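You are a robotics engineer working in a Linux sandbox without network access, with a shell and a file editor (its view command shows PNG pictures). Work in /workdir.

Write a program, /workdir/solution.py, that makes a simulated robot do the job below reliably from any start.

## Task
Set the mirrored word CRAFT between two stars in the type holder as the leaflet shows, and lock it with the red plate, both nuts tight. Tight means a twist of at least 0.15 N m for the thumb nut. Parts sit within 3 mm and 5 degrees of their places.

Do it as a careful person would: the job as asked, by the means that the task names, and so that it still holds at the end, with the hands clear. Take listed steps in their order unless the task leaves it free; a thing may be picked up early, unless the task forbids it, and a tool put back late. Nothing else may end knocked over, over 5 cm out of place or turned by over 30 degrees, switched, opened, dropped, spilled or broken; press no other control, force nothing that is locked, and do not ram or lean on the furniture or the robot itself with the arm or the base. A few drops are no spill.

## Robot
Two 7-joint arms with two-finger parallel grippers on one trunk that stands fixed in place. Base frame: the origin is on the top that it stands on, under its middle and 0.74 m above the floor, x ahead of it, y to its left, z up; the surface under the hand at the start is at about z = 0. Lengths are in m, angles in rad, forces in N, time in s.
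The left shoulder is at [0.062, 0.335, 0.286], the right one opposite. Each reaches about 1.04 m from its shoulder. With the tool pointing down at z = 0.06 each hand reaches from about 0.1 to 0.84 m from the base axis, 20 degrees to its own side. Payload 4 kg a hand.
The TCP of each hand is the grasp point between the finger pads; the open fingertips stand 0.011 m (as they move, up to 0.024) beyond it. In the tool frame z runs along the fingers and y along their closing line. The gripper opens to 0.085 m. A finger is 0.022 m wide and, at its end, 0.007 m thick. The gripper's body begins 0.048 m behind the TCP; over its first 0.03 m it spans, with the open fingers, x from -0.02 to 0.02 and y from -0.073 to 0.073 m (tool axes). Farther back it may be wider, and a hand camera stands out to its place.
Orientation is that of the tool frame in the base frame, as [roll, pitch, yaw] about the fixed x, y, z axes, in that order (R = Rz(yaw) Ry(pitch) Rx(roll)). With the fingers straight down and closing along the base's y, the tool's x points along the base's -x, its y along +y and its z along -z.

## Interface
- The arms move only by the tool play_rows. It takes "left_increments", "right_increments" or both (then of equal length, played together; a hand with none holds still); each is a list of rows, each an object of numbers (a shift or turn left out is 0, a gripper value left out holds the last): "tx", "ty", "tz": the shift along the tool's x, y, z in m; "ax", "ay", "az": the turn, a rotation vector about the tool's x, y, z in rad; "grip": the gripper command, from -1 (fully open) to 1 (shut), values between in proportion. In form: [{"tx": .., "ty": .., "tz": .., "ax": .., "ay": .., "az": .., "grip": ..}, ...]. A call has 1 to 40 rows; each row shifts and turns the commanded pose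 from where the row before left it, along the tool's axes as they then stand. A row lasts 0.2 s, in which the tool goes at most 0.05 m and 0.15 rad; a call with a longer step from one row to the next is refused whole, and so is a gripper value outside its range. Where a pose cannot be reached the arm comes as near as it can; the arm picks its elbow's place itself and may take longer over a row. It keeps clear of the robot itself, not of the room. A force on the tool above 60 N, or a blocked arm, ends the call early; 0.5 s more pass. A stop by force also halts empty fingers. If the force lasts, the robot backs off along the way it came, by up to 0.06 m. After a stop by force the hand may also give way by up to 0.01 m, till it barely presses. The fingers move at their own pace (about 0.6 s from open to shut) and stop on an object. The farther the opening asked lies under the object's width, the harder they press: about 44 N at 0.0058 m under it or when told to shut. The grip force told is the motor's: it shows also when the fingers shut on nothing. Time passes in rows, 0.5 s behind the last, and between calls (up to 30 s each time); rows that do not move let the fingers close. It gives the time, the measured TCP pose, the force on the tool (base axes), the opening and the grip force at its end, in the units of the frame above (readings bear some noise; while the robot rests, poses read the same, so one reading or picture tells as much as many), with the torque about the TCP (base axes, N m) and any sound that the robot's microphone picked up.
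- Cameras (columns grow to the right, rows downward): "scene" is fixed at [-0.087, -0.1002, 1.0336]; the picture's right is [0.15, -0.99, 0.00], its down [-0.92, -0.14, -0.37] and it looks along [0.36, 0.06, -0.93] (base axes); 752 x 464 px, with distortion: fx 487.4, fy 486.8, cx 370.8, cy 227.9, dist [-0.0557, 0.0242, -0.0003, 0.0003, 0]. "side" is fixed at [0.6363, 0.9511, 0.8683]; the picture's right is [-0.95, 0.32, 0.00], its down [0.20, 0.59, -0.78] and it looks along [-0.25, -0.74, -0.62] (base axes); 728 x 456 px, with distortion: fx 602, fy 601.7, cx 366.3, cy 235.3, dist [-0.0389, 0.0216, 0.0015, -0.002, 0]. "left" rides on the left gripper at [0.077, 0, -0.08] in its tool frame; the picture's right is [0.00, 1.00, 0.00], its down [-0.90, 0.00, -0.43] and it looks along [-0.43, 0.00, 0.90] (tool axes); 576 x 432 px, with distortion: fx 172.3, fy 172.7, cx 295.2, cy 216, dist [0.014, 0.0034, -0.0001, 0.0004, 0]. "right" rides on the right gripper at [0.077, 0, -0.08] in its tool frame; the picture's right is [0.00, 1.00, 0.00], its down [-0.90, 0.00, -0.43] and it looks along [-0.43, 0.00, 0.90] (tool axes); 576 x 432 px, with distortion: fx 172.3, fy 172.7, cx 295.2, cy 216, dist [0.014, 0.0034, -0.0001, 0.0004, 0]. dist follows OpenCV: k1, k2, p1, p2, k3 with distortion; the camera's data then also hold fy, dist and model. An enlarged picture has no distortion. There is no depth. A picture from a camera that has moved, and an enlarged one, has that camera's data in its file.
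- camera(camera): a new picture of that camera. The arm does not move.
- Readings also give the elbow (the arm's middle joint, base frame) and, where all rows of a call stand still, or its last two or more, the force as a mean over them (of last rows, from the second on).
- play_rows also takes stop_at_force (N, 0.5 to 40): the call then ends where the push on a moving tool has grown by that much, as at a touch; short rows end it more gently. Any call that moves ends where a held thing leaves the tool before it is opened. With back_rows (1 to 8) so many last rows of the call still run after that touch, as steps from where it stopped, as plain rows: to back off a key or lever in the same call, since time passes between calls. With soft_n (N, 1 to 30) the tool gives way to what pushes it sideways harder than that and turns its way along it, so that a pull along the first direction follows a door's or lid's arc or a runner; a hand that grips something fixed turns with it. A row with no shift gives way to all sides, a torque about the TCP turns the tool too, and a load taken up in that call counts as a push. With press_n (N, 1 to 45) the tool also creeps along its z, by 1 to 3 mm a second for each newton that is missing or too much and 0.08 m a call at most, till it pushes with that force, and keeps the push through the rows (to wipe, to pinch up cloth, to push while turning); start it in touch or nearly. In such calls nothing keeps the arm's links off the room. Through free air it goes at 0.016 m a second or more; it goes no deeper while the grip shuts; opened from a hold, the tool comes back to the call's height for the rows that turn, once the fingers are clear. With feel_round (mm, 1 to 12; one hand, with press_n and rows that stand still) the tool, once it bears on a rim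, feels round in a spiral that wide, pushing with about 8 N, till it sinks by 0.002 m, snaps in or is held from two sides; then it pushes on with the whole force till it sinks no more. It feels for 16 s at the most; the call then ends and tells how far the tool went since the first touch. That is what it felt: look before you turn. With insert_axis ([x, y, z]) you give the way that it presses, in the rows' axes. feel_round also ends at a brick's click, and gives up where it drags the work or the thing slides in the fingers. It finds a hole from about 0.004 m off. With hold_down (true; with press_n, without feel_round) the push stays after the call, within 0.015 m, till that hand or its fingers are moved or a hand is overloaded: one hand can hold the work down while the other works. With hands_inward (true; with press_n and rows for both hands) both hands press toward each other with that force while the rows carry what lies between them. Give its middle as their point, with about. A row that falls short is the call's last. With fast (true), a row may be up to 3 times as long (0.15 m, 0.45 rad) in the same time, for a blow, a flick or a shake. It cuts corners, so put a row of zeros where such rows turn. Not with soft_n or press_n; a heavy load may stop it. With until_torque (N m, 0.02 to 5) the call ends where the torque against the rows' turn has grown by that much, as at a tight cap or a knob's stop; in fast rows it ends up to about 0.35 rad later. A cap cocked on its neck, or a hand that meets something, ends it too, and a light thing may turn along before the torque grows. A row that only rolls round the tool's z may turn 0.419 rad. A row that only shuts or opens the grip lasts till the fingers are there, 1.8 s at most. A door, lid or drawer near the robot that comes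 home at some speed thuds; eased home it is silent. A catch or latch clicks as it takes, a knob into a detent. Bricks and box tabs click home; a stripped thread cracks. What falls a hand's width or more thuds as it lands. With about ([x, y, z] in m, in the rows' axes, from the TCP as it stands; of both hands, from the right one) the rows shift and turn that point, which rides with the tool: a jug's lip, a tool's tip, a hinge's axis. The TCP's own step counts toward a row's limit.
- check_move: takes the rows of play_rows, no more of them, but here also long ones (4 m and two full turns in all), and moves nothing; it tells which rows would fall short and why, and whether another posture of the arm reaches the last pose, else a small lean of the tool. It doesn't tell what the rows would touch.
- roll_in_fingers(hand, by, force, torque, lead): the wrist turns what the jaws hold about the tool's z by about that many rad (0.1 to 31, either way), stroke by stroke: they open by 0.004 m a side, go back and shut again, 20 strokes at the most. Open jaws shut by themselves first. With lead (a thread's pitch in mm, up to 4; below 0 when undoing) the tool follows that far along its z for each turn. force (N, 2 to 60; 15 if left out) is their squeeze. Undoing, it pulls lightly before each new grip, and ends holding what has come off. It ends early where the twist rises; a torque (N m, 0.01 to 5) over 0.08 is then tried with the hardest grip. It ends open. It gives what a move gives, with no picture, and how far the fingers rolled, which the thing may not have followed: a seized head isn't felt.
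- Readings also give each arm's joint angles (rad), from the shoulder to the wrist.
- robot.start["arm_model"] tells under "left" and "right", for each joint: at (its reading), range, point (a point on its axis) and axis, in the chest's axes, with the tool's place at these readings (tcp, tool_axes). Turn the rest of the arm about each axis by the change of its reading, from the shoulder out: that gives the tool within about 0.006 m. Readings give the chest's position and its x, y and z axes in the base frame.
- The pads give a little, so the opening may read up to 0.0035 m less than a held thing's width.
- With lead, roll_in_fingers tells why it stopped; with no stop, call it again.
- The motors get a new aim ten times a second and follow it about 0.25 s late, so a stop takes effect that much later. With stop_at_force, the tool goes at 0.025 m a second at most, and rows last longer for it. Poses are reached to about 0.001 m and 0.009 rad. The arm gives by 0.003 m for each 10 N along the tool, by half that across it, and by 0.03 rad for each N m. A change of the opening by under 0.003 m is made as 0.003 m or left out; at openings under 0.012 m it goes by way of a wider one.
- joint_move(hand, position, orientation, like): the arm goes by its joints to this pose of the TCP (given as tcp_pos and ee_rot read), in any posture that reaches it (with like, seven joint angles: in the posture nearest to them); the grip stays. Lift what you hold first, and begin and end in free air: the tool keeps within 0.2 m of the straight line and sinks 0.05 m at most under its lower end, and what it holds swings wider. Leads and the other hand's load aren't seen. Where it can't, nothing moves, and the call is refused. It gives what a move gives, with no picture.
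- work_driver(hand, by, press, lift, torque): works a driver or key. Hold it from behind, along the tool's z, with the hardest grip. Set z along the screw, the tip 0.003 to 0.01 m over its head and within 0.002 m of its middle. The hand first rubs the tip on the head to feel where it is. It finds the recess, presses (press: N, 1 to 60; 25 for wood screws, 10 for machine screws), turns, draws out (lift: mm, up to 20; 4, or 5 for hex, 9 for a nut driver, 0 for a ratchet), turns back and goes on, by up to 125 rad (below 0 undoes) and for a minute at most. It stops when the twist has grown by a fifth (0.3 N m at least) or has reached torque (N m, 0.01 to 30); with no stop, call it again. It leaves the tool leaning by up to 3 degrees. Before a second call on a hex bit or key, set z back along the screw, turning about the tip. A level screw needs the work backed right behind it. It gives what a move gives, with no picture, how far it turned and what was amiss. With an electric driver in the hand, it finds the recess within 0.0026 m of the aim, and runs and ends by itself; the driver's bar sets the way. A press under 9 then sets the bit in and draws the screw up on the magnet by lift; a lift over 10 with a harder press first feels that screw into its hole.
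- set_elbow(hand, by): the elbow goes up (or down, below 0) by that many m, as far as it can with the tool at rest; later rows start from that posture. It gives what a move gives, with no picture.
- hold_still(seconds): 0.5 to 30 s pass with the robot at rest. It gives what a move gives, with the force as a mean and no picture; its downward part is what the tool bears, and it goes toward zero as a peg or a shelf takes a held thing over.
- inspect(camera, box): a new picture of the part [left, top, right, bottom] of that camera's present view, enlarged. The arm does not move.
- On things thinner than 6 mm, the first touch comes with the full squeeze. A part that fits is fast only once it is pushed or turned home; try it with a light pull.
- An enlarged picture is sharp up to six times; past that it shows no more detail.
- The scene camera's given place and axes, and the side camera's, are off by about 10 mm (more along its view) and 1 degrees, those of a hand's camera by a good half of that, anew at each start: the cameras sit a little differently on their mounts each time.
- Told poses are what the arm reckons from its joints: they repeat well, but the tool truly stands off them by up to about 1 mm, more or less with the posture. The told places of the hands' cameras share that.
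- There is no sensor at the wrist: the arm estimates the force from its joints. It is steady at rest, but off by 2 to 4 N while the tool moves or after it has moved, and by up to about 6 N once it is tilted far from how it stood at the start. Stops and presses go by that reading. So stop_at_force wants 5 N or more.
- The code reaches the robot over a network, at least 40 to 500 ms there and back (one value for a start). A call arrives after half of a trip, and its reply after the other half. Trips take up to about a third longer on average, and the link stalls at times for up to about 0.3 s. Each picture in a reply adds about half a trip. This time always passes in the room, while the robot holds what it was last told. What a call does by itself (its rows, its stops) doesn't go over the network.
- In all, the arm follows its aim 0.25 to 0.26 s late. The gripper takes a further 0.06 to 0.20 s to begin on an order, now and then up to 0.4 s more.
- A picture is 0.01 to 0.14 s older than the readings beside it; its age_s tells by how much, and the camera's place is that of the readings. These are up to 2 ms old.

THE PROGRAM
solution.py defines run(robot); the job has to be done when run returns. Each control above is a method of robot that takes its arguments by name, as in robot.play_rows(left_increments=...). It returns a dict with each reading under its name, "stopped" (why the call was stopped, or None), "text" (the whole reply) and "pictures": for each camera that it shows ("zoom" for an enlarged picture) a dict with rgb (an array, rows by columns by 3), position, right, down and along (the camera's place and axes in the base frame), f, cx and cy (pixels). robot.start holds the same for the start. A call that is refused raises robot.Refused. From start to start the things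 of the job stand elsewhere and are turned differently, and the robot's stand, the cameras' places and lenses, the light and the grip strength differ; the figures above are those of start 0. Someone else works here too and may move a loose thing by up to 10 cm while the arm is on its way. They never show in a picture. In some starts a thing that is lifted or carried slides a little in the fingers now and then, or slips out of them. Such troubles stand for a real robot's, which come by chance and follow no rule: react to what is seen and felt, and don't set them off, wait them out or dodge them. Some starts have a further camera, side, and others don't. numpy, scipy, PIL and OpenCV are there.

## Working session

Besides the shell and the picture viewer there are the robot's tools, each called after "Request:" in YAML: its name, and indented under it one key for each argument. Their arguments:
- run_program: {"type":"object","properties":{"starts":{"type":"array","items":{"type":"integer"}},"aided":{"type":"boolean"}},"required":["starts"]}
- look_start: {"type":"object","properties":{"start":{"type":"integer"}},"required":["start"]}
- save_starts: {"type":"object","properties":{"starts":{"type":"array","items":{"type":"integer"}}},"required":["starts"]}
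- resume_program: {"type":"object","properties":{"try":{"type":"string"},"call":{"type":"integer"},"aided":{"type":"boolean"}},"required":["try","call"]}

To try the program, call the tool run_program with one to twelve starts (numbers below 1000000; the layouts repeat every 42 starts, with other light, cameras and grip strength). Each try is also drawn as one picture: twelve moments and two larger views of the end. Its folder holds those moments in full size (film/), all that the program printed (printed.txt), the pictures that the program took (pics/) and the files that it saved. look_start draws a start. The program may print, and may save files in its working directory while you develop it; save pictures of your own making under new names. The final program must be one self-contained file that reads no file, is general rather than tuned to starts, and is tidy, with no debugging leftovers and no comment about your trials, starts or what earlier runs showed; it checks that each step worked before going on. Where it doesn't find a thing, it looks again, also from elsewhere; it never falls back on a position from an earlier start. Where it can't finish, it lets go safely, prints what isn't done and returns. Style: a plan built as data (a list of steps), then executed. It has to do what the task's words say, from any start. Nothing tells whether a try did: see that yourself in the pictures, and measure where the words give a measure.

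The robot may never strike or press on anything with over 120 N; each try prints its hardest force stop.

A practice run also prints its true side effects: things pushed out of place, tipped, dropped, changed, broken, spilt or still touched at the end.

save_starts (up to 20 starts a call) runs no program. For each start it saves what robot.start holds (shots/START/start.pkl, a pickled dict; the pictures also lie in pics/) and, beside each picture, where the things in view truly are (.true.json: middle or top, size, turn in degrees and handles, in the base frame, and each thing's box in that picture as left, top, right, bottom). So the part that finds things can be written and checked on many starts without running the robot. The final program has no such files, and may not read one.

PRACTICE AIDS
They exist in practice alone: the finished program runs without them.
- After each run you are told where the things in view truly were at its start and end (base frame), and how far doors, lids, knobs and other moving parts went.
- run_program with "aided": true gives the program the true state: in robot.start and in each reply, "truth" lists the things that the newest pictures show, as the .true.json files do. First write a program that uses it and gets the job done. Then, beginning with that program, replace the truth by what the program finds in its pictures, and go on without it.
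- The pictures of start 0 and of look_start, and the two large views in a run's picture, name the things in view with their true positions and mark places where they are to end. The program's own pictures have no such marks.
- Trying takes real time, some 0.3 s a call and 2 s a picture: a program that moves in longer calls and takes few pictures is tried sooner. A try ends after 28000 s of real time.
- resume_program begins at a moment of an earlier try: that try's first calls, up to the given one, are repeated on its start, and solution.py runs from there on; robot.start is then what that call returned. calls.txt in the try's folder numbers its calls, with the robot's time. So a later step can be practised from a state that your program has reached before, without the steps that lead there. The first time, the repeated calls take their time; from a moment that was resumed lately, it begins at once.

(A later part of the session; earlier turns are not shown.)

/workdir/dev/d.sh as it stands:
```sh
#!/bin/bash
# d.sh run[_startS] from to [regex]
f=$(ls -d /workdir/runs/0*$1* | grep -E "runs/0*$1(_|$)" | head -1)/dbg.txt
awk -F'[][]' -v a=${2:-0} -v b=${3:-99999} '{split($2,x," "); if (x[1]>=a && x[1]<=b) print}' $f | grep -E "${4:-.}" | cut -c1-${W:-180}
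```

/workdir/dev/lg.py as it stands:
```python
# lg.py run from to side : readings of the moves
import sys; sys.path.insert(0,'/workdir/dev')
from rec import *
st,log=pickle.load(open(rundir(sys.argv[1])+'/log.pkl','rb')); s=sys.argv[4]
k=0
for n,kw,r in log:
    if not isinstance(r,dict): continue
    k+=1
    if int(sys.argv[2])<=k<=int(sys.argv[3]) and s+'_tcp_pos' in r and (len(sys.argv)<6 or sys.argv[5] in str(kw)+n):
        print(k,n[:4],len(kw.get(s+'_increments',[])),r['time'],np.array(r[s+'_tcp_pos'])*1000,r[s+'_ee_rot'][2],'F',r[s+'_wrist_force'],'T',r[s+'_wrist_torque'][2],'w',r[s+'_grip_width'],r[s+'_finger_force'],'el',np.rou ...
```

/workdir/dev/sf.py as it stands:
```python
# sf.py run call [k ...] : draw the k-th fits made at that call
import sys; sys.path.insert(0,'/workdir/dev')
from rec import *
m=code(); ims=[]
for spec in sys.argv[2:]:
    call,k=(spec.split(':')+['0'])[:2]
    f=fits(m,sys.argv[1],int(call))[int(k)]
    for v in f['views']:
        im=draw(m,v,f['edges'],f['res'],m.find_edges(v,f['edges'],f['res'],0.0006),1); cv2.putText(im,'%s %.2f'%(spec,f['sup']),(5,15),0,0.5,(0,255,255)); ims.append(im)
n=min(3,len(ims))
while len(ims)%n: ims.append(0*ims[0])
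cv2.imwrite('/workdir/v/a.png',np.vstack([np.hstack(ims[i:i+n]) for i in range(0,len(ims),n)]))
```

View /workdir/runs/023_start5/film.png

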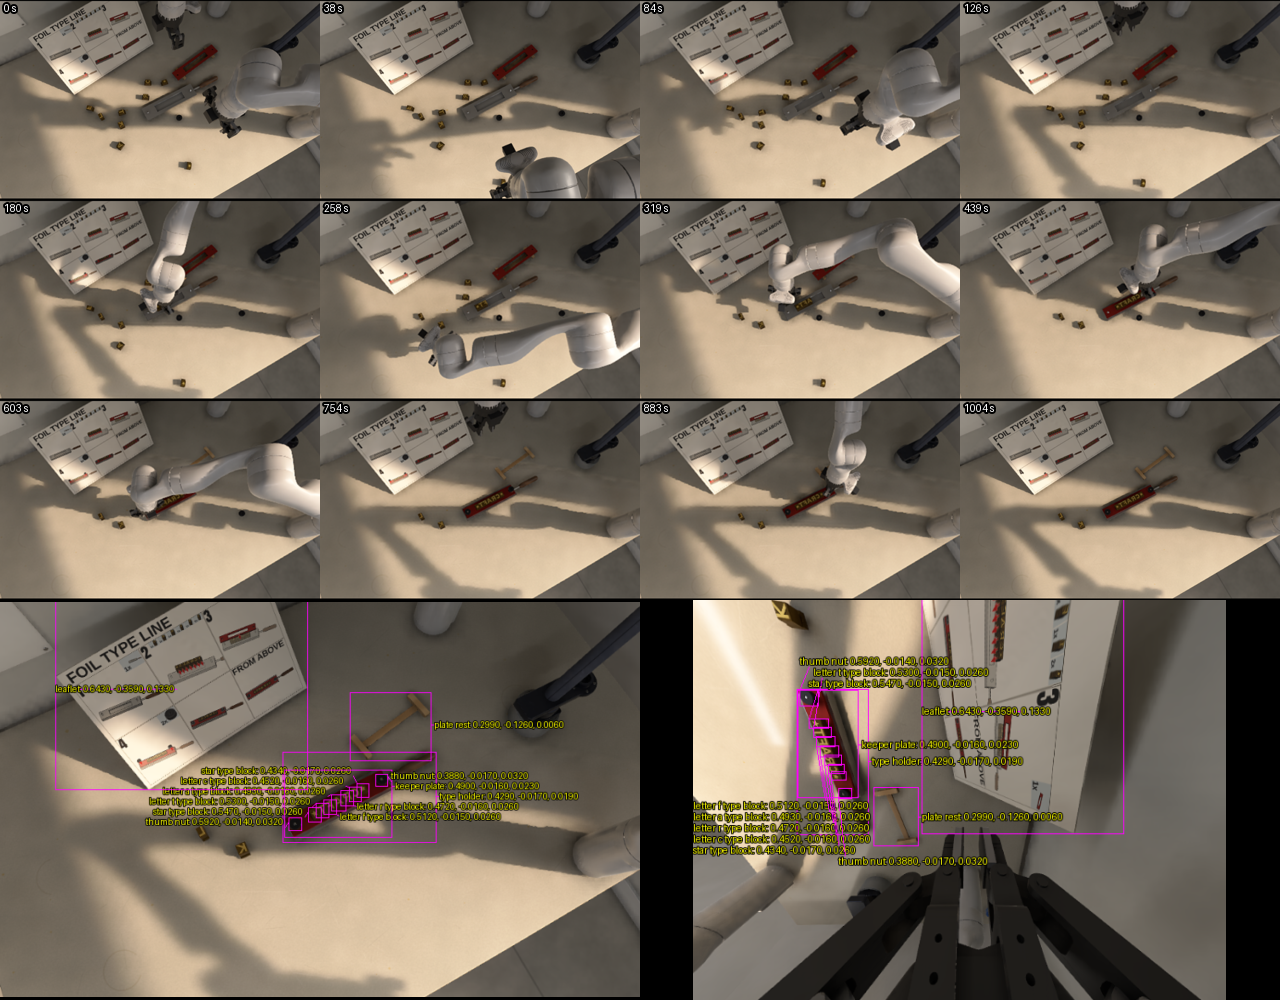

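```bash
cd /workdir/dev; cp ../solution.py bak/solution_023.py; W=170 ./d.sh 23_start5 0 60 | grep -v travel | head -70; W=170 ./d.sh 23_start5 0 999 'lower_onto|underside|measure_load|choose|Setback'
```

```text
[  0   0   0.0] STEP 0 at call 0
[  1   0   1.1] straight False (435.5 147.4 320.0|180.0) err [0.20 -0.00 -0.70|1.2 -2.0 0.0] F [0.4, 0.1, -2.6] 
[  2   0   2.1] straight False (430.7 -162.0 320.0|180.0) err [0.60 -0.00 -0.10|0.0 0.0 0.0] F [-2.1, -0.5, 0.4] 
[  3   1   2.1] find_leaflet 0.73 (637.7 -348.8 0.0|-171.7) 
[  4   2   2.1] find_leaflet 0.73 (627.8 -351.5 0.0|-171.7) 
[  5   3   2.1] find_leaflet 0.32 (640.7 -336.4 0.0|-171.7) 
[  6   4   2.1] find_leaflet 0.43 (641.4 -339.0 0.0|-171.7) 
[ 11   5  21.8] find_leaflet 0.21 (620.8 111.3 0.0|-33.1) 
[ 11   5  21.8] spots small thing 9 
[ 11   5  21.8] spots nut 3 
[ 12   6  21.8]   supports [np.float64(1.0), np.float64(0.32)]
[ 12   6  21.8] recognise nut (489.6 61.1 0.0|-0.0) 
[ 13   7  21.8]   supports [np.float64(1.0), np.float64(0.36), np.float64(0.31)]
[ 13   7  21.8] recognise * (548.0 249.0 0.0|-35.5) 
[ 16   8  29.7] search * 0.93 (541.3 244.0 0.0|-35.5) 
[ 16   8  29.7] fit sup 1.00 n [(20, 20)] (541.5 244.0 1.5|-35.3) d[0.16 0.11 1.49|-0.0 -0.1 4.8] 
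[ 19   9  33.6] search * 0.03 (572.1 250.1 0.0|-22.8) 
[ 19   9  33.6] fit sup 0.43 n [(9, 20)] (571.2 248.5 5.2|-23.8) d[-0.24 -1.86 5.20|-1.7 -1.6 -18.0] 
[ 19   9  33.6] >> Setback in 'find the parts': block * is no longer where it was
[ 20   9  34.8] straight False (586.7 280.7 90.0|-95.9) err [-0.63 -0.24 -0.60|2.0 -2.0 -4.0] F [1.5, -0.4, -1.4] 
[ 21   9  37.2] straight False (587.0 281.3 320.0|-95.7) err [0.78 0.73 -0.30|-2.0 2.0 2.0] F [0.7, 0.7, -0.8] 
[ 22   9  38.1] straight False (470.7 -330.4 320.0|-0.0) err [0.10 -0.00 -0.50|0.0 -2.0 0.0] F [-2.4, -2.0, 0.9] 
[ 23  10  38.1] find_leaflet 0.73 (637.7 -348.8 0.0|-171.7) 
[ 24  11  38.1] find_leaflet 0.72 (627.8 -351.5 0.0|-171.7) 
[ 25  12  38.1] find_leaflet 0.17 (761.9 90.6 0.0|-53.1) 
[ 26  13  38.1] find_leaflet 0.60 (637.5 -344.5 0.0|-171.7) 
[ 29  14  49.4] find_leaflet 0.20 (617.0 114.2 0.0|-31.4) 
[ 29  14  49.4] spots small thing 9 
[ 29  14  49.4] spots nut 3 
[ 30  15  49.4]   supports [np.float64(1.0), np.float64(0.32)]
[ 30  15  49.4] recognise nut (488.3 62.0 0.0|0.0) 
[ 31  16  49.4]   supports [np.float64(1.0), np.float64(0.36), np.float64(0.26)]
[ 31  16  49.4] recognise * (598.7 295.2 0.0|-37.0) 
[ 34  17  57.1] search * 0.92 (595.1 290.4 0.0|-37.0) 
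[ 34  17  57.1] fit sup 1.00 n [(20, 20)] (594.9 290.5 -1.0|-36.9) d[-0.22 -0.02 -0.99|0.2 -0.0 1.1] 
[ 37  18  61.0] search * 0.88 (590.7 296.0 0.0|-36.9) 
[ 37  18  61.0] fit sup 1.00 n [(20, 20)] (589.4 296.8 -3.3|-36.8) d[-1.47 -0.06 -3.27|-0.6 -1.4 1.0] 
[ 40  19  64.9] search * 0.92 (594.5 295.7 0.0|-36.9) 
[ 40  19  64.9] fit sup 1.00 n [(20, 20)] (594.6 295.6 1.2|-36.7) d[0.15 0.03 1.19|0.0 0.1 2.6] 
[ 43  20  66.5] search * 0.88 (595.7 295.4 0.0|-36.8) 
[ 43  20  66.5] fit sup 1.00 n [(20, 20)] (594.4 295.4 -2.0|-36.7) d[-0.99 -0.76 -2.03|1.4 -0.4 0.6] 
[ 46  21  70.5] search * 0.91 (594.9 295.6 0.0|-36.7) 
[ 46  21  70.5] fit sup 1.00 n [(20, 20)] (595.1 295.4 0.1|-36.7) d[0.28 -0.04 0.12|0.1 -0.7 -1.2] 
[ 46  21  70.5] calibrate left [-6.25 -1.14 -2.96|-4.7 0.6 -0.4] (23.2s)
[ 49  22  73.9] find_leaflet 0.23 (614.4 111.6 0.0|-33.1) 
[ 49  22  73.9] search plate 0.45 (301.3 -125.1 12.0|-168.4) 
[ 49  22  73.9] search holder 0.80 (487.0 -15.0 0.0|179.4) 
[ 50  23  73.9] search holder 0.80 (488.5 -13.5 0.0|-179.9) 
[ 50  23  73.9] fit sup 0.76 n [(96, 96)] (488.1 -16.0 0.7|-178.6) d[0.37 2.46 0.69|-8.8 11.9 22.6] 
[ 50  23  73.9] spots small thing 7 
[ 50  23  73.9] spots nut 3 
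[ 51  24  73.9]   supports [np.float64(1.0), np.float64(0.32)]
[ 51  24  73.9] recognise * (466.4 -104.3 0.0|81.4) 
[ 52  25  73.9]   supports [np.float64(1.0), np.float64(0.47), np.float64(0.14)]
[ 52  25  73.9] recognise A (750.1 55.1 0.0|-62.4) 
[ 53  26  73.9]   supports [np.float64(1.0), np.float64(0.36), np.float64(0.32)]
[ 53  26  73.9] recognise C (530.9 -136.7 0.0|61.9) 
[ 54  27  73.9]   supports [np.float64(0.86), np.float64(0.44), np.float64(0.38), np.float64(0.29)]
[ 54  27  73.9] recognise R (568.9 -82.1 0.0|-122.8) 
[ 55  28  73.9]   supports [np.float64(1.0), np.float64(0.36), np.float64(0.32)]
[ 55  28  73.9] recognise * (594.9 295.3 0.0|-36.8) 
[ 56  29  73.9]   supports [np.float64(0.4)]
[ 56  29  73.9] recognise small thing (703.6 -7.7 0.0|-0.0) 
[ 57  30  73.9]   supports []
[ 57  30  73.9] recognise small thing (316.2 -105.9 0.0|-0.0) 
[ 58  31  73.9]   supports [np.float64(0.91), np.float64(0.26), np.float64(0.23)]
[ 58  31  73.9] recognise nut (237.3 166.5 0.0|0.0) 
[ 59  32  73.9]   supports [np.float64(0.93), np.float64(0.29)]
[ 59  32  73.9] recognise nut (483.5 61.0 0.0|-0.0) 
[ 60  33  73.9]   supports [np.float64(0.27)]
[ 19   9  33.6] >> Setback in 'find the parts': block * is no longer where it was
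[ 84  43 118.0] choose * (466.4 -104.3 0.0|81.4) right final True q [ 0.47  0.51  0.04 -2.23  0.  ] goal (-57.0 0.0 12.0|-0.0) 
[ 98  48 139.0] measure_load hold [5.16 -0.05 -36.11|4.8 -0.5 -3136.2] w 22.1 
[102  48 146.8] lower_onto left 0.37 load in holder [-0.29 0.07 0.38|-0.1 1.1 -4.2] F [-1.6, -0.9, 0.7] (5.8s)
[110  51 153.0] choose T (687.5 -65.0 0.0|81.4) right final True q [ 0.68  0.4   0.04 -2.12  0.  ] goal (-40.0 0.0 12.0|-0.0) 
[124  56 170.9] measure_load hold [4.52 -0.54 -35.94|3.1 -3.4 3135.1] w 22.1 
[129  56 180.0] lower_onto left -0.13 load in holder [0.18 0.32 -0.15|3.4 -6.0 -0.6] F [-2.5, -1.4, -0.3] (5.8s)
[137  59 185.3] choose F (799.8 -141.9 0.0|49.9) right final False q [0.66 0.13 0.04 0.74 0.42] goal (630.0 -150.0 0.0|-85.1) 
[151  60 211.7] choose F (630.7 -149.4 0.0|-85.2) right final True q [0.6  0.3  0.04 1.35 0.  ] goal (-22.5 0.0 12.0|-0.0) 
[165  65 230.9] measure_load hold [3.25 -0.07 -36.00|6.9 8.9 -3137.4] w 22.1 
[171  65 240.0] lower_onto left -0.11 load in holder [0.39 0.20 -0.11|-4.1 0.4 -3.9] F [-0.9, 0.1, 0.6] (6.9s)
[179  68 246.1] choose A (750.1 55.1 0.0|-62.4) left final False q [ 0.68 -0.29  0.04 -0.8   0.28] goal (630.0 90.0 0.0|-107.4) 
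[196  69 277.0] choose A (629.9 89.7 0.0|-107.5) left final True q [ 0.62 -0.4   0.04  1.67  0.  ] goal (-3.0 0.0 12.0|-0.0) 
[210  74 295.6] measure_load hold [1.93 -0.07 -36.25|-0.2 5.8 -3138.5] w 22.1 
[214  74 303.0] lower_onto left 0.16 load in holder [-0.50 0.02 0.16|1.9 -0.1 4.4] F [0.9, -0.2, -0.6] (5.1s)
[222  77 308.3] choose R (568.9 -82.1 0.0|-122.8) left final True q [ 0.65 -0.68  0.04  1.68  0.  ] goal (18.0 0.0 12.0|-0.0) 
[236  82 323.9] measure_load hold [2.91 -0.12 -36.25|-2.9 -0.7 -3141.3] w 22.1 
[240  82 331.1] lower_onto left 0.06 load in holder [-0.26 -0.15 0.06|-5.1 0.2 -0.7] F [2.8, 0.1, -0.3] (4.9s)
[248  85 336.4] choose C (530.9 -136.7 0.0|61.9) left final True q [ 0.66 -0.78  0.04 -1.28  0.  ] goal (37.5 0.0 12.0|-0.0) 
[262  90 355.4] measure_load hold [2.42 -0.00 -35.54|1.7 2.7 3138.8] w 22.1 
[267  90 363.8] lower_onto left -0.44 load in holder [0.08 -0.61 -0.43|-3.9 2.9 -0.4] F [0.9, 0.0, 2.2] (6.0s)
[275  93 368.7] choose * (594.9 295.3 0.0|-36.8) left final True q [ 0.54 -0.07  0.04 -0.57  0.  ] goal (56.0 0.0 12.0|-0.0) 
[289  98 386.5] measure_load hold [-4.13 -0.49 -35.32|2.3 -1.7 -0.3] w 22.1 
[294  98 395.4] lower_onto left -0.41 load in holder [0.30 -0.61 -0.41|-1.3 0.3 -3.1] F [1.7, -0.5, -0.9] (6.5s)
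[301 101 399.5] choose plate (299.1 -125.3 12.0|11.0) left final True q [ 0.51 -1.09  0.04  1.28  0.  ] goal (0.0 0.0 20.0|180.0) 
[318 109 419.8] measure_load hold [0.14 0.13 -23.83|-4.2 -2.9 -0.4] w 44.0 
[326 109 432.3] lower_onto left 0.17 load in holder [-0.10 -0.07 0.17|2.4 0.1 -1.9] F [2.5, -0.5, 1.0] (10.2s)
[333 112 436.2] choose nut (483.5 61.0 0.0|-0.0) left final True q [ 0.5  -0.57  0.03  0.57  0.  ] goal (-102.0 0.0 32.5|30.0) 
[347 117 454.4] measure_load hold [-1.29 -0.13 -26.79|-1.5 3.6 -2.0] w 24.3 
[352 117 462.0] lower_onto left -0.40 load in holder [0.09 -0.29 -0.40|0.1 -0.4 5.6] F [1.2, 0.8, -1.5] (5.9s)
[427 120 623.9] underside 0.025903141447370787
[427 120 623.9] choose nut (237.3 166.5 0.0|0.0) right final True q [ 0.53  1.23  0.03 -1.23  0.  ] goal (102.0 0.0 32.5|120.0) 
[443 125 647.7] measure_load hold [0.39 0.13 -27.63|-0.7 -0.6 3.0] w 24.0 
[447 125 654.7] lower_onto left -0.53 load in holder [-0.40 -0.70 -0.53|-0.1 1.4 -0.3] F [-1.0, 0.8, -1.8] (6.3s)
[478 141 711.7] >> Setback in 'tighten the nut at the handle': the holder does not stay where it is
[508 156 772.6] >> Setback in 'tighten the nut at the handle': the holder does not stay where it is
[605 169 1000.2] underside 0.026103141447370786
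```

```bash
cd /workdir/dev; W=170 ./d.sh 23_start5 447 540 'fit sup|search|measure_holder|travel' | head -50; echo; W=170 ./d.sh 23_start1 0 999 'underside|choose|Setback|calibrate' 
```

```text
[452 125 664.9] travel right (511.2 -51.9 140.0|120.9) err [0.38 0.05 -1.50|-0.4 0.0 -7.1] j [ 0.06  0.88 -0.95  1.42  0.74  1.21  1.02] (3.2s)
[455 128 664.9] fit sup 0.40 n [(44, 44), (58, 58), (48, 48)] (490.1 -16.3 -0.6|-179.1) d[-0.41 0.45 -0.57|0.4 0.6 -0.2] 
[455 128 664.9] fit sup 0.40 n [(43, 43), (58, 58), (48, 48)] (490.2 -16.3 -0.7|-179.1) d[-0.48 0.48 -0.69|0.6 0.9 -0.3] 
[455 128 664.9] fit sup 0.00 n [(43, 45), (59, 59), (44, 45)] (495.7 -16.2 -0.7|-179.1) d[0.00 0.49 -0.74|0.7 0.6 -0.3] 
[455 128 664.9] fit sup 0.00 n [(38, 40), (58, 58), (50, 51)] (483.7 -16.4 -0.8|-179.1) d[0.00 0.52 -0.83|1.1 0.4 -0.4] 
[455 128 664.9] measure_holder False False seats *(-56.5 -0.4 12.0|0.1) A(-2.5 0.2 12.0|-0.0) C(38.1 -0.2 12.0|0.5) R(18.5 -0.4 12.0|-0.1) *(56.4 -0.1 12.0|-0.1) nut(102.
[457 128 673.1] travel right (440.0 -170.0 320.0|-91.7) err [-1.91 -0.14 -2.30|3.6 3.0 -0.0] j [ 0.24  0.26 -0.21  1.51  0.06  1.37 -2.06] (4.0s)
[458 129 673.1] search holder 0.77 (489.4 -21.5 0.0|-178.7) 
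[459 130 673.1] search holder 0.78 (487.8 -20.0 0.0|-178.7) 
[459 130 673.1] fit sup 0.69 n [(127, 133)] (490.0 -15.5 -0.1|-178.6) d[-2.29 -4.47 -0.13|18.2 -12.3 1.2] 
[462 131 684.8] travel right (511.6 -51.5 140.0|120.9) err [1.00 0.16 0.10|6.6 -2.0 -4.1] j [ 0.07  0.89 -0.95  1.42  0.74  1.22  1.01] (4.8s)
[465 134 684.8] fit sup 0.40 n [(43, 43), (58, 58), (48, 48)] (489.9 -16.5 -0.5|-179.1) d[0.14 0.97 -0.53|0.6 0.4 -8.7] 
[465 134 684.8] fit sup 0.40 n [(43, 43), (59, 59), (48, 48)] (490.0 -16.5 -0.6|-179.1) d[0.08 0.98 -0.59|0.5 -0.0 -8.9] 
[465 134 684.8] fit sup 0.00 n [(44, 47), (58, 58), (44, 45)] (496.0 -16.4 -0.7|-179.1) d[0.01 1.06 -0.65|0.9 0.2 -9.1] 
[465 134 684.8] fit sup 0.00 n [(38, 40), (58, 58), (50, 51)] (484.0 -16.6 -0.7|-179.1) d[0.01 0.96 -0.72|1.0 0.2 -9.0] 
[465 134 684.8] measure_holder False False seats *(-56.5 -0.4 12.0|0.1) A(-2.5 0.2 12.0|-0.0) C(38.1 -0.2 12.0|0.5) R(18.5 -0.4 12.0|-0.1) *(56.4 -0.1 12.0|-0.1) nut(102.
[467 134 693.0] travel right (440.0 -170.0 320.0|-91.7) err [-0.42 -0.69 -0.20|-1.6 4.0 2.0] j [ 0.26  0.26 -0.19  1.51  0.05  1.37 -2.05] (4.4s)
[468 135 693.0] search holder 0.80 (490.5 -20.8 0.0|-177.8) 
[469 136 693.0] search holder 0.76 (489.0 -19.4 0.0|-178.4) 
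[469 136 693.0] fit sup 0.73 n [(128, 132)] (489.7 -16.0 -0.2|-178.9) d[-0.78 -3.35 -0.18|17.1 -2.8 -8.7] 
[471 136 703.5] travel right (511.3 -52.1 140.0|120.9) err [0.04 -0.15 0.10|3.6 -0.0 -5.1] j [ 0.06  0.89 -0.96  1.42  0.74  1.22  1.01] (4.1s)
[474 139 703.5] fit sup 0.40 n [(44, 44), (58, 58), (47, 48)] (490.4 -16.2 -0.7|-179.1) d[-0.65 0.16 -0.72|0.7 0.3 -2.3] 
[474 139 703.5] fit sup 0.40 n [(44, 44), (58, 58), (48, 48)] (490.3 -16.1 -0.7|-179.1) d[-0.59 0.15 -0.67|0.6 0.4 -2.3] 
[474 139 703.5] fit sup 0.00 n [(43, 45), (58, 58), (44, 45)] (495.7 -16.1 -0.7|-179.1) d[0.00 0.18 -0.70|0.9 0.4 -2.4] 
[474 139 703.5] fit sup 0.00 n [(38, 40), (59, 59), (50, 51)] (483.7 -16.3 -0.7|-179.1) d[0.00 0.16 -0.73|1.0 0.1 -2.4] 
[474 139 703.5] measure_holder False False seats *(-56.5 -0.4 12.0|0.1) A(-2.5 0.2 12.0|-0.0) C(38.1 -0.2 12.0|0.5) R(18.5 -0.4 12.0|-0.1) *(56.4 -0.1 12.0|-0.1) nut(102.
[476 139 711.7] travel right (440.0 -170.0 320.0|-91.7) err [-0.19 0.21 0.10|-0.6 -1.0 2.0] j [ 0.25  0.26 -0.19  1.52  0.05  1.37 -2.05] (4.6s)
[477 140 711.7] search holder 0.79 (490.0 -21.3 0.0|-178.9) 
[478 141 711.7] search holder 0.76 (488.4 -19.9 0.0|-178.9) 
[478 141 711.7] fit sup 0.68 n [(129, 132)] (490.0 -15.9 0.1|-179.0) d[-1.64 -3.96 0.10|21.4 -2.5 -1.9] 
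[483 141 726.7] travel right (511.6 -51.9 140.0|121.0) err [-0.05 0.05 0.40|5.6 -1.0 -0.8] j [ 0.07  0.89 -0.94  1.42  0.73  1.22  1.02] (3.8s)
[486 144 726.7] fit sup 0.40 n [(43, 43), (58, 58), (47, 48)] (490.2 -16.5 -0.7|-179.1) d[-0.16 0.60 -0.70|0.7 0.9 -2.5] 
[486 144 726.7] fit sup 0.40 n [(43, 43), (57, 57), (48, 48)] (490.1 -16.5 -0.6|-179.1) d[-0.08 0.58 -0.59|0.5 0.8 -2.5] 
[486 144 726.7] fit sup 0.00 n [(42, 45), (57, 57), (44, 45)] (496.0 -16.4 -0.7|-179.1) d[0.00 0.61 -0.67|0.8 0.9 -2.7] 
[486 144 726.7] fit sup 0.00 n [(38, 40), (58, 58), (50, 51)] (484.0 -16.6 -0.8|-179.1) d[0.00 0.61 -0.81|1.1 1.0 -2.5] 
[486 144 726.7] measure_holder False False seats *(-56.5 -0.4 12.0|0.1) A(-2.5 0.2 12.0|-0.0) C(38.1 -0.2 12.0|0.5) R(18.5 -0.4 12.0|-0.1) *(56.4 -0.1 12.0|-0.1) nut(102.
[488 144 734.9] travel right (440.0 -170.0 320.0|-91.7) err [1.11 0.47 0.30|-3.6 -3.0 1.0] j [ 0.24  0.26 -0.2   1.52  0.05  1.37 -2.04] (4.1s)
[489 145 734.9] search holder 0.79 (489.8 -19.8 0.0|-178.9) 
[490 146 734.9] search holder 0.78 (488.3 -19.9 0.0|-178.9) 
[490 146 734.9] fit sup 0.62 n [(130, 133)] (490.2 -15.2 -1.0|-179.2) d[-1.98 -4.63 -1.03|19.3 0.6 -5.8] 
[492 146 745.4] travel right (511.9 -51.2 140.0|121.0) err [-0.54 0.30 1.20|0.6 0.0 0.2] j [ 0.07  0.89 -0.94  1.42  0.73  1.2   1.02] (3.8s)
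[495 149 745.4] fit sup 0.40 n [(40, 42), (56, 57), (47, 49)] (489.4 -16.3 0.1|-179.0) d[0.83 1.06 0.08|0.7 3.6 4.1] 
[495 149 745.4] fit sup 0.40 n [(43, 43), (59, 59), (49, 49)] (490.0 -16.5 -0.6|-179.1) d[0.22 1.27 -0.58|0.4 0.0 2.4] 
[495 149 745.4] fit sup 0.00 n [(43, 46), (58, 58), (43, 45)] (496.2 -16.4 -0.7|-179.1) d[-0.00 1.28 -0.72|0.8 0.3 2.1] 
[495 149 745.4] fit sup 0.00 n [(38, 40), (59, 59), (49, 51)] (484.2 -16.6 -0.7|-179.1) d[-0.00 1.31 -0.71|0.9 -0.2 2.1] 
[495 149 745.4] measure_holder False False seats *(-56.5 -0.4 12.0|0.1) A(-2.5 0.2 12.0|-0.0) C(38.1 -0.2 12.0|0.5) R(18.5 -0.4 12.0|-0.1) *(56.4 -0.1 12.0|-0.1) nut(102.
[497 149 753.6] travel right (440.0 -170.0 320.0|-91.7) err [-0.48 0.61 1.20|0.4 -5.0 0.0] j [ 0.26  0.26 -0.18  1.52  0.04  1.36 -2.04] (4.3s)
[498 150 753.6] search holder 0.78 (489.5 -21.6 0.0|-178.8) 
[499 151 753.6] search holder 0.77 (488.0 -20.1 0.0|-178.8) 
[499 151 753.6] fit sup 0.68 n [(129, 132)] (489.7 -15.9 0.0|-178.9) d[-1.82 -4.20 0.04|20.1 -5.3 -1.4] 

[ 29  13  39.1] calibrate left [2.68 -0.03 -1.39|4.4 -15.2 5.3] (22.3s)
[ 59  29  75.8] calibrate right [4.55 3.78 -11.99|5.1 -7.2 10.3] (12.2s)
[ 82  38 115.3] choose * (465.8 259.7 0.0|-19.5) left final True q [ 0.42 -0.17  0.04 -0.17  0.  ] goal (-57.0 0.0 12.0|-0.0) 
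[114  46 153.7] choose T (239.6 143.4 0.0|64.7) right final True q [ 0.51  1.21  0.04 -0.08  0.  ] goal (-40.0 0.0 12.0|-0.0) 
[142  54 190.0] choose F (95.0 127.3 0.0|-166.7) right final True q [ 0.46  1.5   0.04 -1.27  0.  ] goal (-22.5 0.0 12.0|-0.0) 
[168  62 218.9] choose A (235.7 480.0 0.0|-157.0) left final False q [ 0.32  0.62  0.04 -0.22 -0.28] goal (210.0 210.0 0.0|158.0) 
[184  63 247.8] choose A (210.1 210.6 0.0|158.2) right final True q [ 0.56  1.3   0.04 -1.68  0.  ] goal (-3.0 0.0 12.0|-0.0) 
[214  71 284.2] choose R (371.0 515.9 0.0|-140.5) left final True q [0.36 0.54 0.04 0.15 0.  ] goal (18.0 0.0 12.0|-0.0) 
[242  79 319.4] choose C (168.4 361.5 0.0|-74.5) right final False q [0.58 1.32 0.04 0.52 0.42] goal (210.0 210.0 0.0|-29.5) 
[255  80 340.7] >> Setback in 'set block 6, C': the fingers did not close on the C
[258  80 344.5] choose C (166.5 362.6 0.0|-74.6) right final False q [0.52 1.25 0.04 0.59 0.7 ] goal (210.0 240.0 0.0|-74.6) 
[272  81 367.1] choose C (209.9 240.2 0.0|-74.8) right final True q [0.59 1.31 0.04 0.52 0.  ] goal (37.5 0.0 12.0|-0.0) 
[299  89 392.1] choose * (225.8 430.0 0.0|159.6) left final False q [ 0.31  0.81  0.04  0.4  -0.42] goal (210.0 240.0 0.0|24.6) 
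[315  90 422.5] choose * (210.2 239.5 0.0|24.5) right final True q [0.59 1.31 0.04 2.26 0.  ] goal (56.0 0.0 12.0|-0.0) 
[345  98 463.1] choose plate (423.3 -88.7 12.0|-90.7) right final True q [0.44 0.59 0.04 0.97 0.  ] goal (0.0 0.0 20.0|-0.0) 
[375 109 492.0] choose nut (249.0 97.6 0.0|0.0) right final True q [ 0.47  1.15  0.03 -1.15  0.  ] goal (-102.0 0.0 32.5|60.0) 
[379 110 497.7] choose nut (172.3 -146.1 0.0|-0.0) left final True q [ 0.49 -1.34  0.03  1.34  0.  ] goal (-102.0 0.0 32.5|-30.0) 
[485 118 721.9] underside 0.026006304884394132
[491 120 732.6] choose nut (177.5 87.6 0.0|0.0) right final True q [ 0.43  1.3   0.03 -1.3   0.  ] goal (102.0 0.0 32.5|30.0) 
[587 128 921.5] underside 0.02600427590125071
```

```bash
cd /workdir/dev; python3 sf.py 23_start5 455:0; W=190 ./d.sh 23_start1 242 272; python3 lg.py 23_start1 250 257 right
```

```text
[242  79 319.4] fit sup 0.78 n [(26, 26), (22, 23), (37, 37)] (333.8 155.6 -1.2|-87.9) d[-0.35 0.01 -1.24|0.6 -1.9 0.6] 
[242  79 319.4] fit sup 1.00 n [(10, 10), (10, 10), (0, 0)] (332.2 195.4 12.0|-87.2) d[0.09 -0.03 0.00|0.0 0.0 10.3] 
[242  79 319.4] fit sup 1.00 n [(0, 0), (24, 24), (0, 0)] (333.3 178.0 12.0|-87.6) d[0.12 0.07 0.00|0.0 0.0 4.1] 
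[242  79 319.4] fit sup 1.00 n [(20, 20), (0, 0), (0, 0)] (331.3 212.5 12.0|-88.0) d[-0.01 -0.08 0.00|0.0 0.0 -2.0] 
[242  79 319.4] fit sup 1.00 n [(0, 0), (43, 43), (0, 0)] (334.1 136.8 12.0|-88.2) d[0.77 -0.41 0.00|0.0 0.0 -4.3] 
[242  79 319.4] fit sup 1.00 n [(0, 0), (28, 28), (0, 0)] (333.7 158.5 12.0|-87.8) d[0.12 0.06 0.00|0.0 0.0 -1.8] 
[242  79 319.4] measure_holder True (333.8 155.6 0.0|-87.9) seats T(-39.9 -0.1 12.0|0.8) F(-22.5 0.3 12.0|0.4) *(-57.0 -0.5 12.0|-0.1) R(18.8 -0.4 12.0|-0.2) A(-2.9 -0.0 12.0|0.1) 
[242  79 319.4] >> Done: set block 5, R
[242  79 319.4] STEP 6 at call 242
[242  79 319.4] choose C (168.4 361.5 0.0|-74.5) right final False q [0.58 1.32 0.04 0.52 0.42] goal (210.0 210.0 0.0|-29.5) 
[244  79 325.1] travel left (283.8 612.0 200.0|51.6) err [1.46 2.32 1.10|3.6 -2.0 5.0] j [-0.51  0.27  0.48  1.95 -0.15  0.96  0.16] 
[245  79 326.4] grip 36.0 -> 37.2 
[247  79 333.3] travel right (176.0 333.9 87.3|105.5) err [-1.50 1.12 -0.09|-0.5 -1.9 4.8] j [ 1.26  0.85 -0.07  1.39 -0.3   0.56  0.77] (3.7s)
[248  80 333.3]   supports [np.float64(0.72), np.float64(0.4)]
[248  80 333.3] recognise C (166.5 362.6 0.0|-74.6) 
[249  80 335.4] straight False (171.1 346.0 61.3|105.4) err [-0.30 1.18 -3.71|1.0 -3.9 1.4] F [-1.1, -0.9, -1.1] 
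[250  80 336.2] straight False (171.1 346.0 61.3|105.4) err [-0.80 1.17 -3.61|0.2 -1.9 3.2] F [-0.7, -0.2, -1.0] 
[251  80 337.0] straight False (171.1 346.0 61.3|105.4) err [-0.84 1.17 -3.51|0.2 -1.9 3.2] F [-0.7, -0.2, -1.1] 
[252  80 337.8] straight False (171.1 346.0 61.3|105.4) err [-0.84 1.17 -3.51|0.2 -1.9 3.2] F [-0.8, -0.2, -1.0] 
[253  80 338.6] straight False (171.1 346.0 61.3|105.4) err [-0.84 1.17 -3.51|0.2 -1.9 3.2] F [-0.8, -0.2, -1.0] 
[254  80 339.5] straight False (168.3 356.3 37.3|105.4) err [-0.80 1.17 -29.88|0.2 -1.9 3.2] F [-0.8, -0.2, -1.1] 
[255  80 340.7] grip 0.0 -> 0.0 
[255  80 340.7] >> Setback in 'set block 6, C': the fingers did not close on the C
[256  80 342.5] grip 54.6 -> 55.1 
[257  80 343.5] grip 20.0 -> 20.1 
[258  80 344.5] straight False (172.8 344.2 90.0|105.2) err [-0.08 -0.22 0.07|0.8 -0.0 -1.8] F [-0.3, -0.1, -1.2] 
[258  80 344.5] choose C (166.5 362.6 0.0|-74.6) right final False q [0.52 1.25 0.04 0.59 0.7 ] goal (210.0 240.0 0.0|-74.6) 
[259  80 346.2] grip 36.0 -> 36.1 
[261  80 347.7] travel right (180.4 312.2 86.4|105.4) err [0.68 0.03 -0.08|-1.3 -0.1 -2.7] j [ 0.87  0.88 -0.54  1.71 -0.42  0.07  1.14] 
[262  81 347.7]   supports [np.float64(0.81), np.float64(0.23)]
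[262  81 347.7] recognise C (167.0 362.2 0.0|-74.8) 
[263  81 350.2] straight False (175.0 332.9 60.4|105.2) err [0.11 -0.55 -0.04|3.9 -2.1 -4.2] F [-1.8, -0.6, 1.4] 
[264  81 352.4] straight False (169.7 352.3 36.4|105.2) err [-0.57 -0.09 0.04|1.9 -2.1 -4.2] F [-1.6, -0.4, -1.3] 
[265  81 353.5] grip 0.0 -> 22.0 
[266  81 355.6] straight False (180.7 311.7 86.2|105.3) err [-0.18 -0.12 -0.25|0.9 -1.0 -2.1] F [-2.8, 0.2, -1.2] 
[268  81 357.6] travel right (224.0 189.5 86.1|105.7) err [-0.24 -0.82 0.06|-3.6 2.0 3.1] j [ 0.47  0.86 -0.77  2.02 -0.27 -0.04  1.21] 
[269  81 361.2] straight False (214.2 224.9 42.1|105.7) err [-0.16 -0.37 -0.26|-2.6 -0.0 3.1] F [-1.7, 0.1, -2.0] 
[270  81 363.7] straight False (212.8 229.7 35.1|105.7) err [0.75 -0.08 -0.55|-2.6 -0.0 3.1] F [-1.1, 0.1, 2.4] 
[271  81 364.7] grip 34.0 -> 33.8 
[272  81 367.1] straight False (223.9 189.4 85.2|105.5) err [-0.23 -1.18 1.40|-0.1 -0.0 1.5] F [-2.0, -0.7, 0.4] 
[272  81 367.1] choose C (209.9 240.2 0.0|-74.8) right final True q [0.59 1.31 0.04 0.52 0.  ] goal (37.5 0.0 12.0|-0.0) 
250 play 1 336.2 [172.8 344.2  64.3] 1.836 F [-0.7, -0.2, -1.0] T 0.2 w 0.0372 0.0 el [ 0.16 -0.02  0.55]  
251 play 1 337.0 [172.8 344.2  64.2] 1.836 F [-0.7, -0.2, -1.1] T 0.2 w 0.0372 0.0 el [ 0.16 -0.02  0.55]  
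252 play 1 337.8 [172.8 344.2  64.2] 1.836 F [-0.8, -0.2, -1.0] T 0.2 w 0.0372 0.0 el [ 0.16 -0.02  0.55]  
253 play 1 338.6 [172.8 344.2  64.2] 1.836 F [-0.8, -0.2, -1.0] T 0.2 w 0.0372 0.0 el [ 0.16 -0.02  0.55]  
254 play 7 339.5 [172.8 344.2  64.3] 1.836 F [-0.8, -0.2, -1.1] T 0.2 w 0.0372 0.1 el [ 0.16 -0.02  0.55]  
255 play 1 340.7 [172.8 344.2  64.2] 1.836 F [-0.8, -0.2, -1.0] T 0.19 w 0.0 24.4 el [ 0.16 -0.02  0.55]  
256 play 0 342.5 [172.9 344.2  64.2] 1.836 F [-0.7, -0.3, -1.0] T 0.2 w 0.0 24.1 el [ 0.16 -0.02  0.55]  
257 play 1 343.5 [172.8 344.2  64.2] 1.836 F [-0.8, -0.3, -1.0] T 0.19 w 0.0201 0.0 el [ 0.16 -0.02  0.55]  
```

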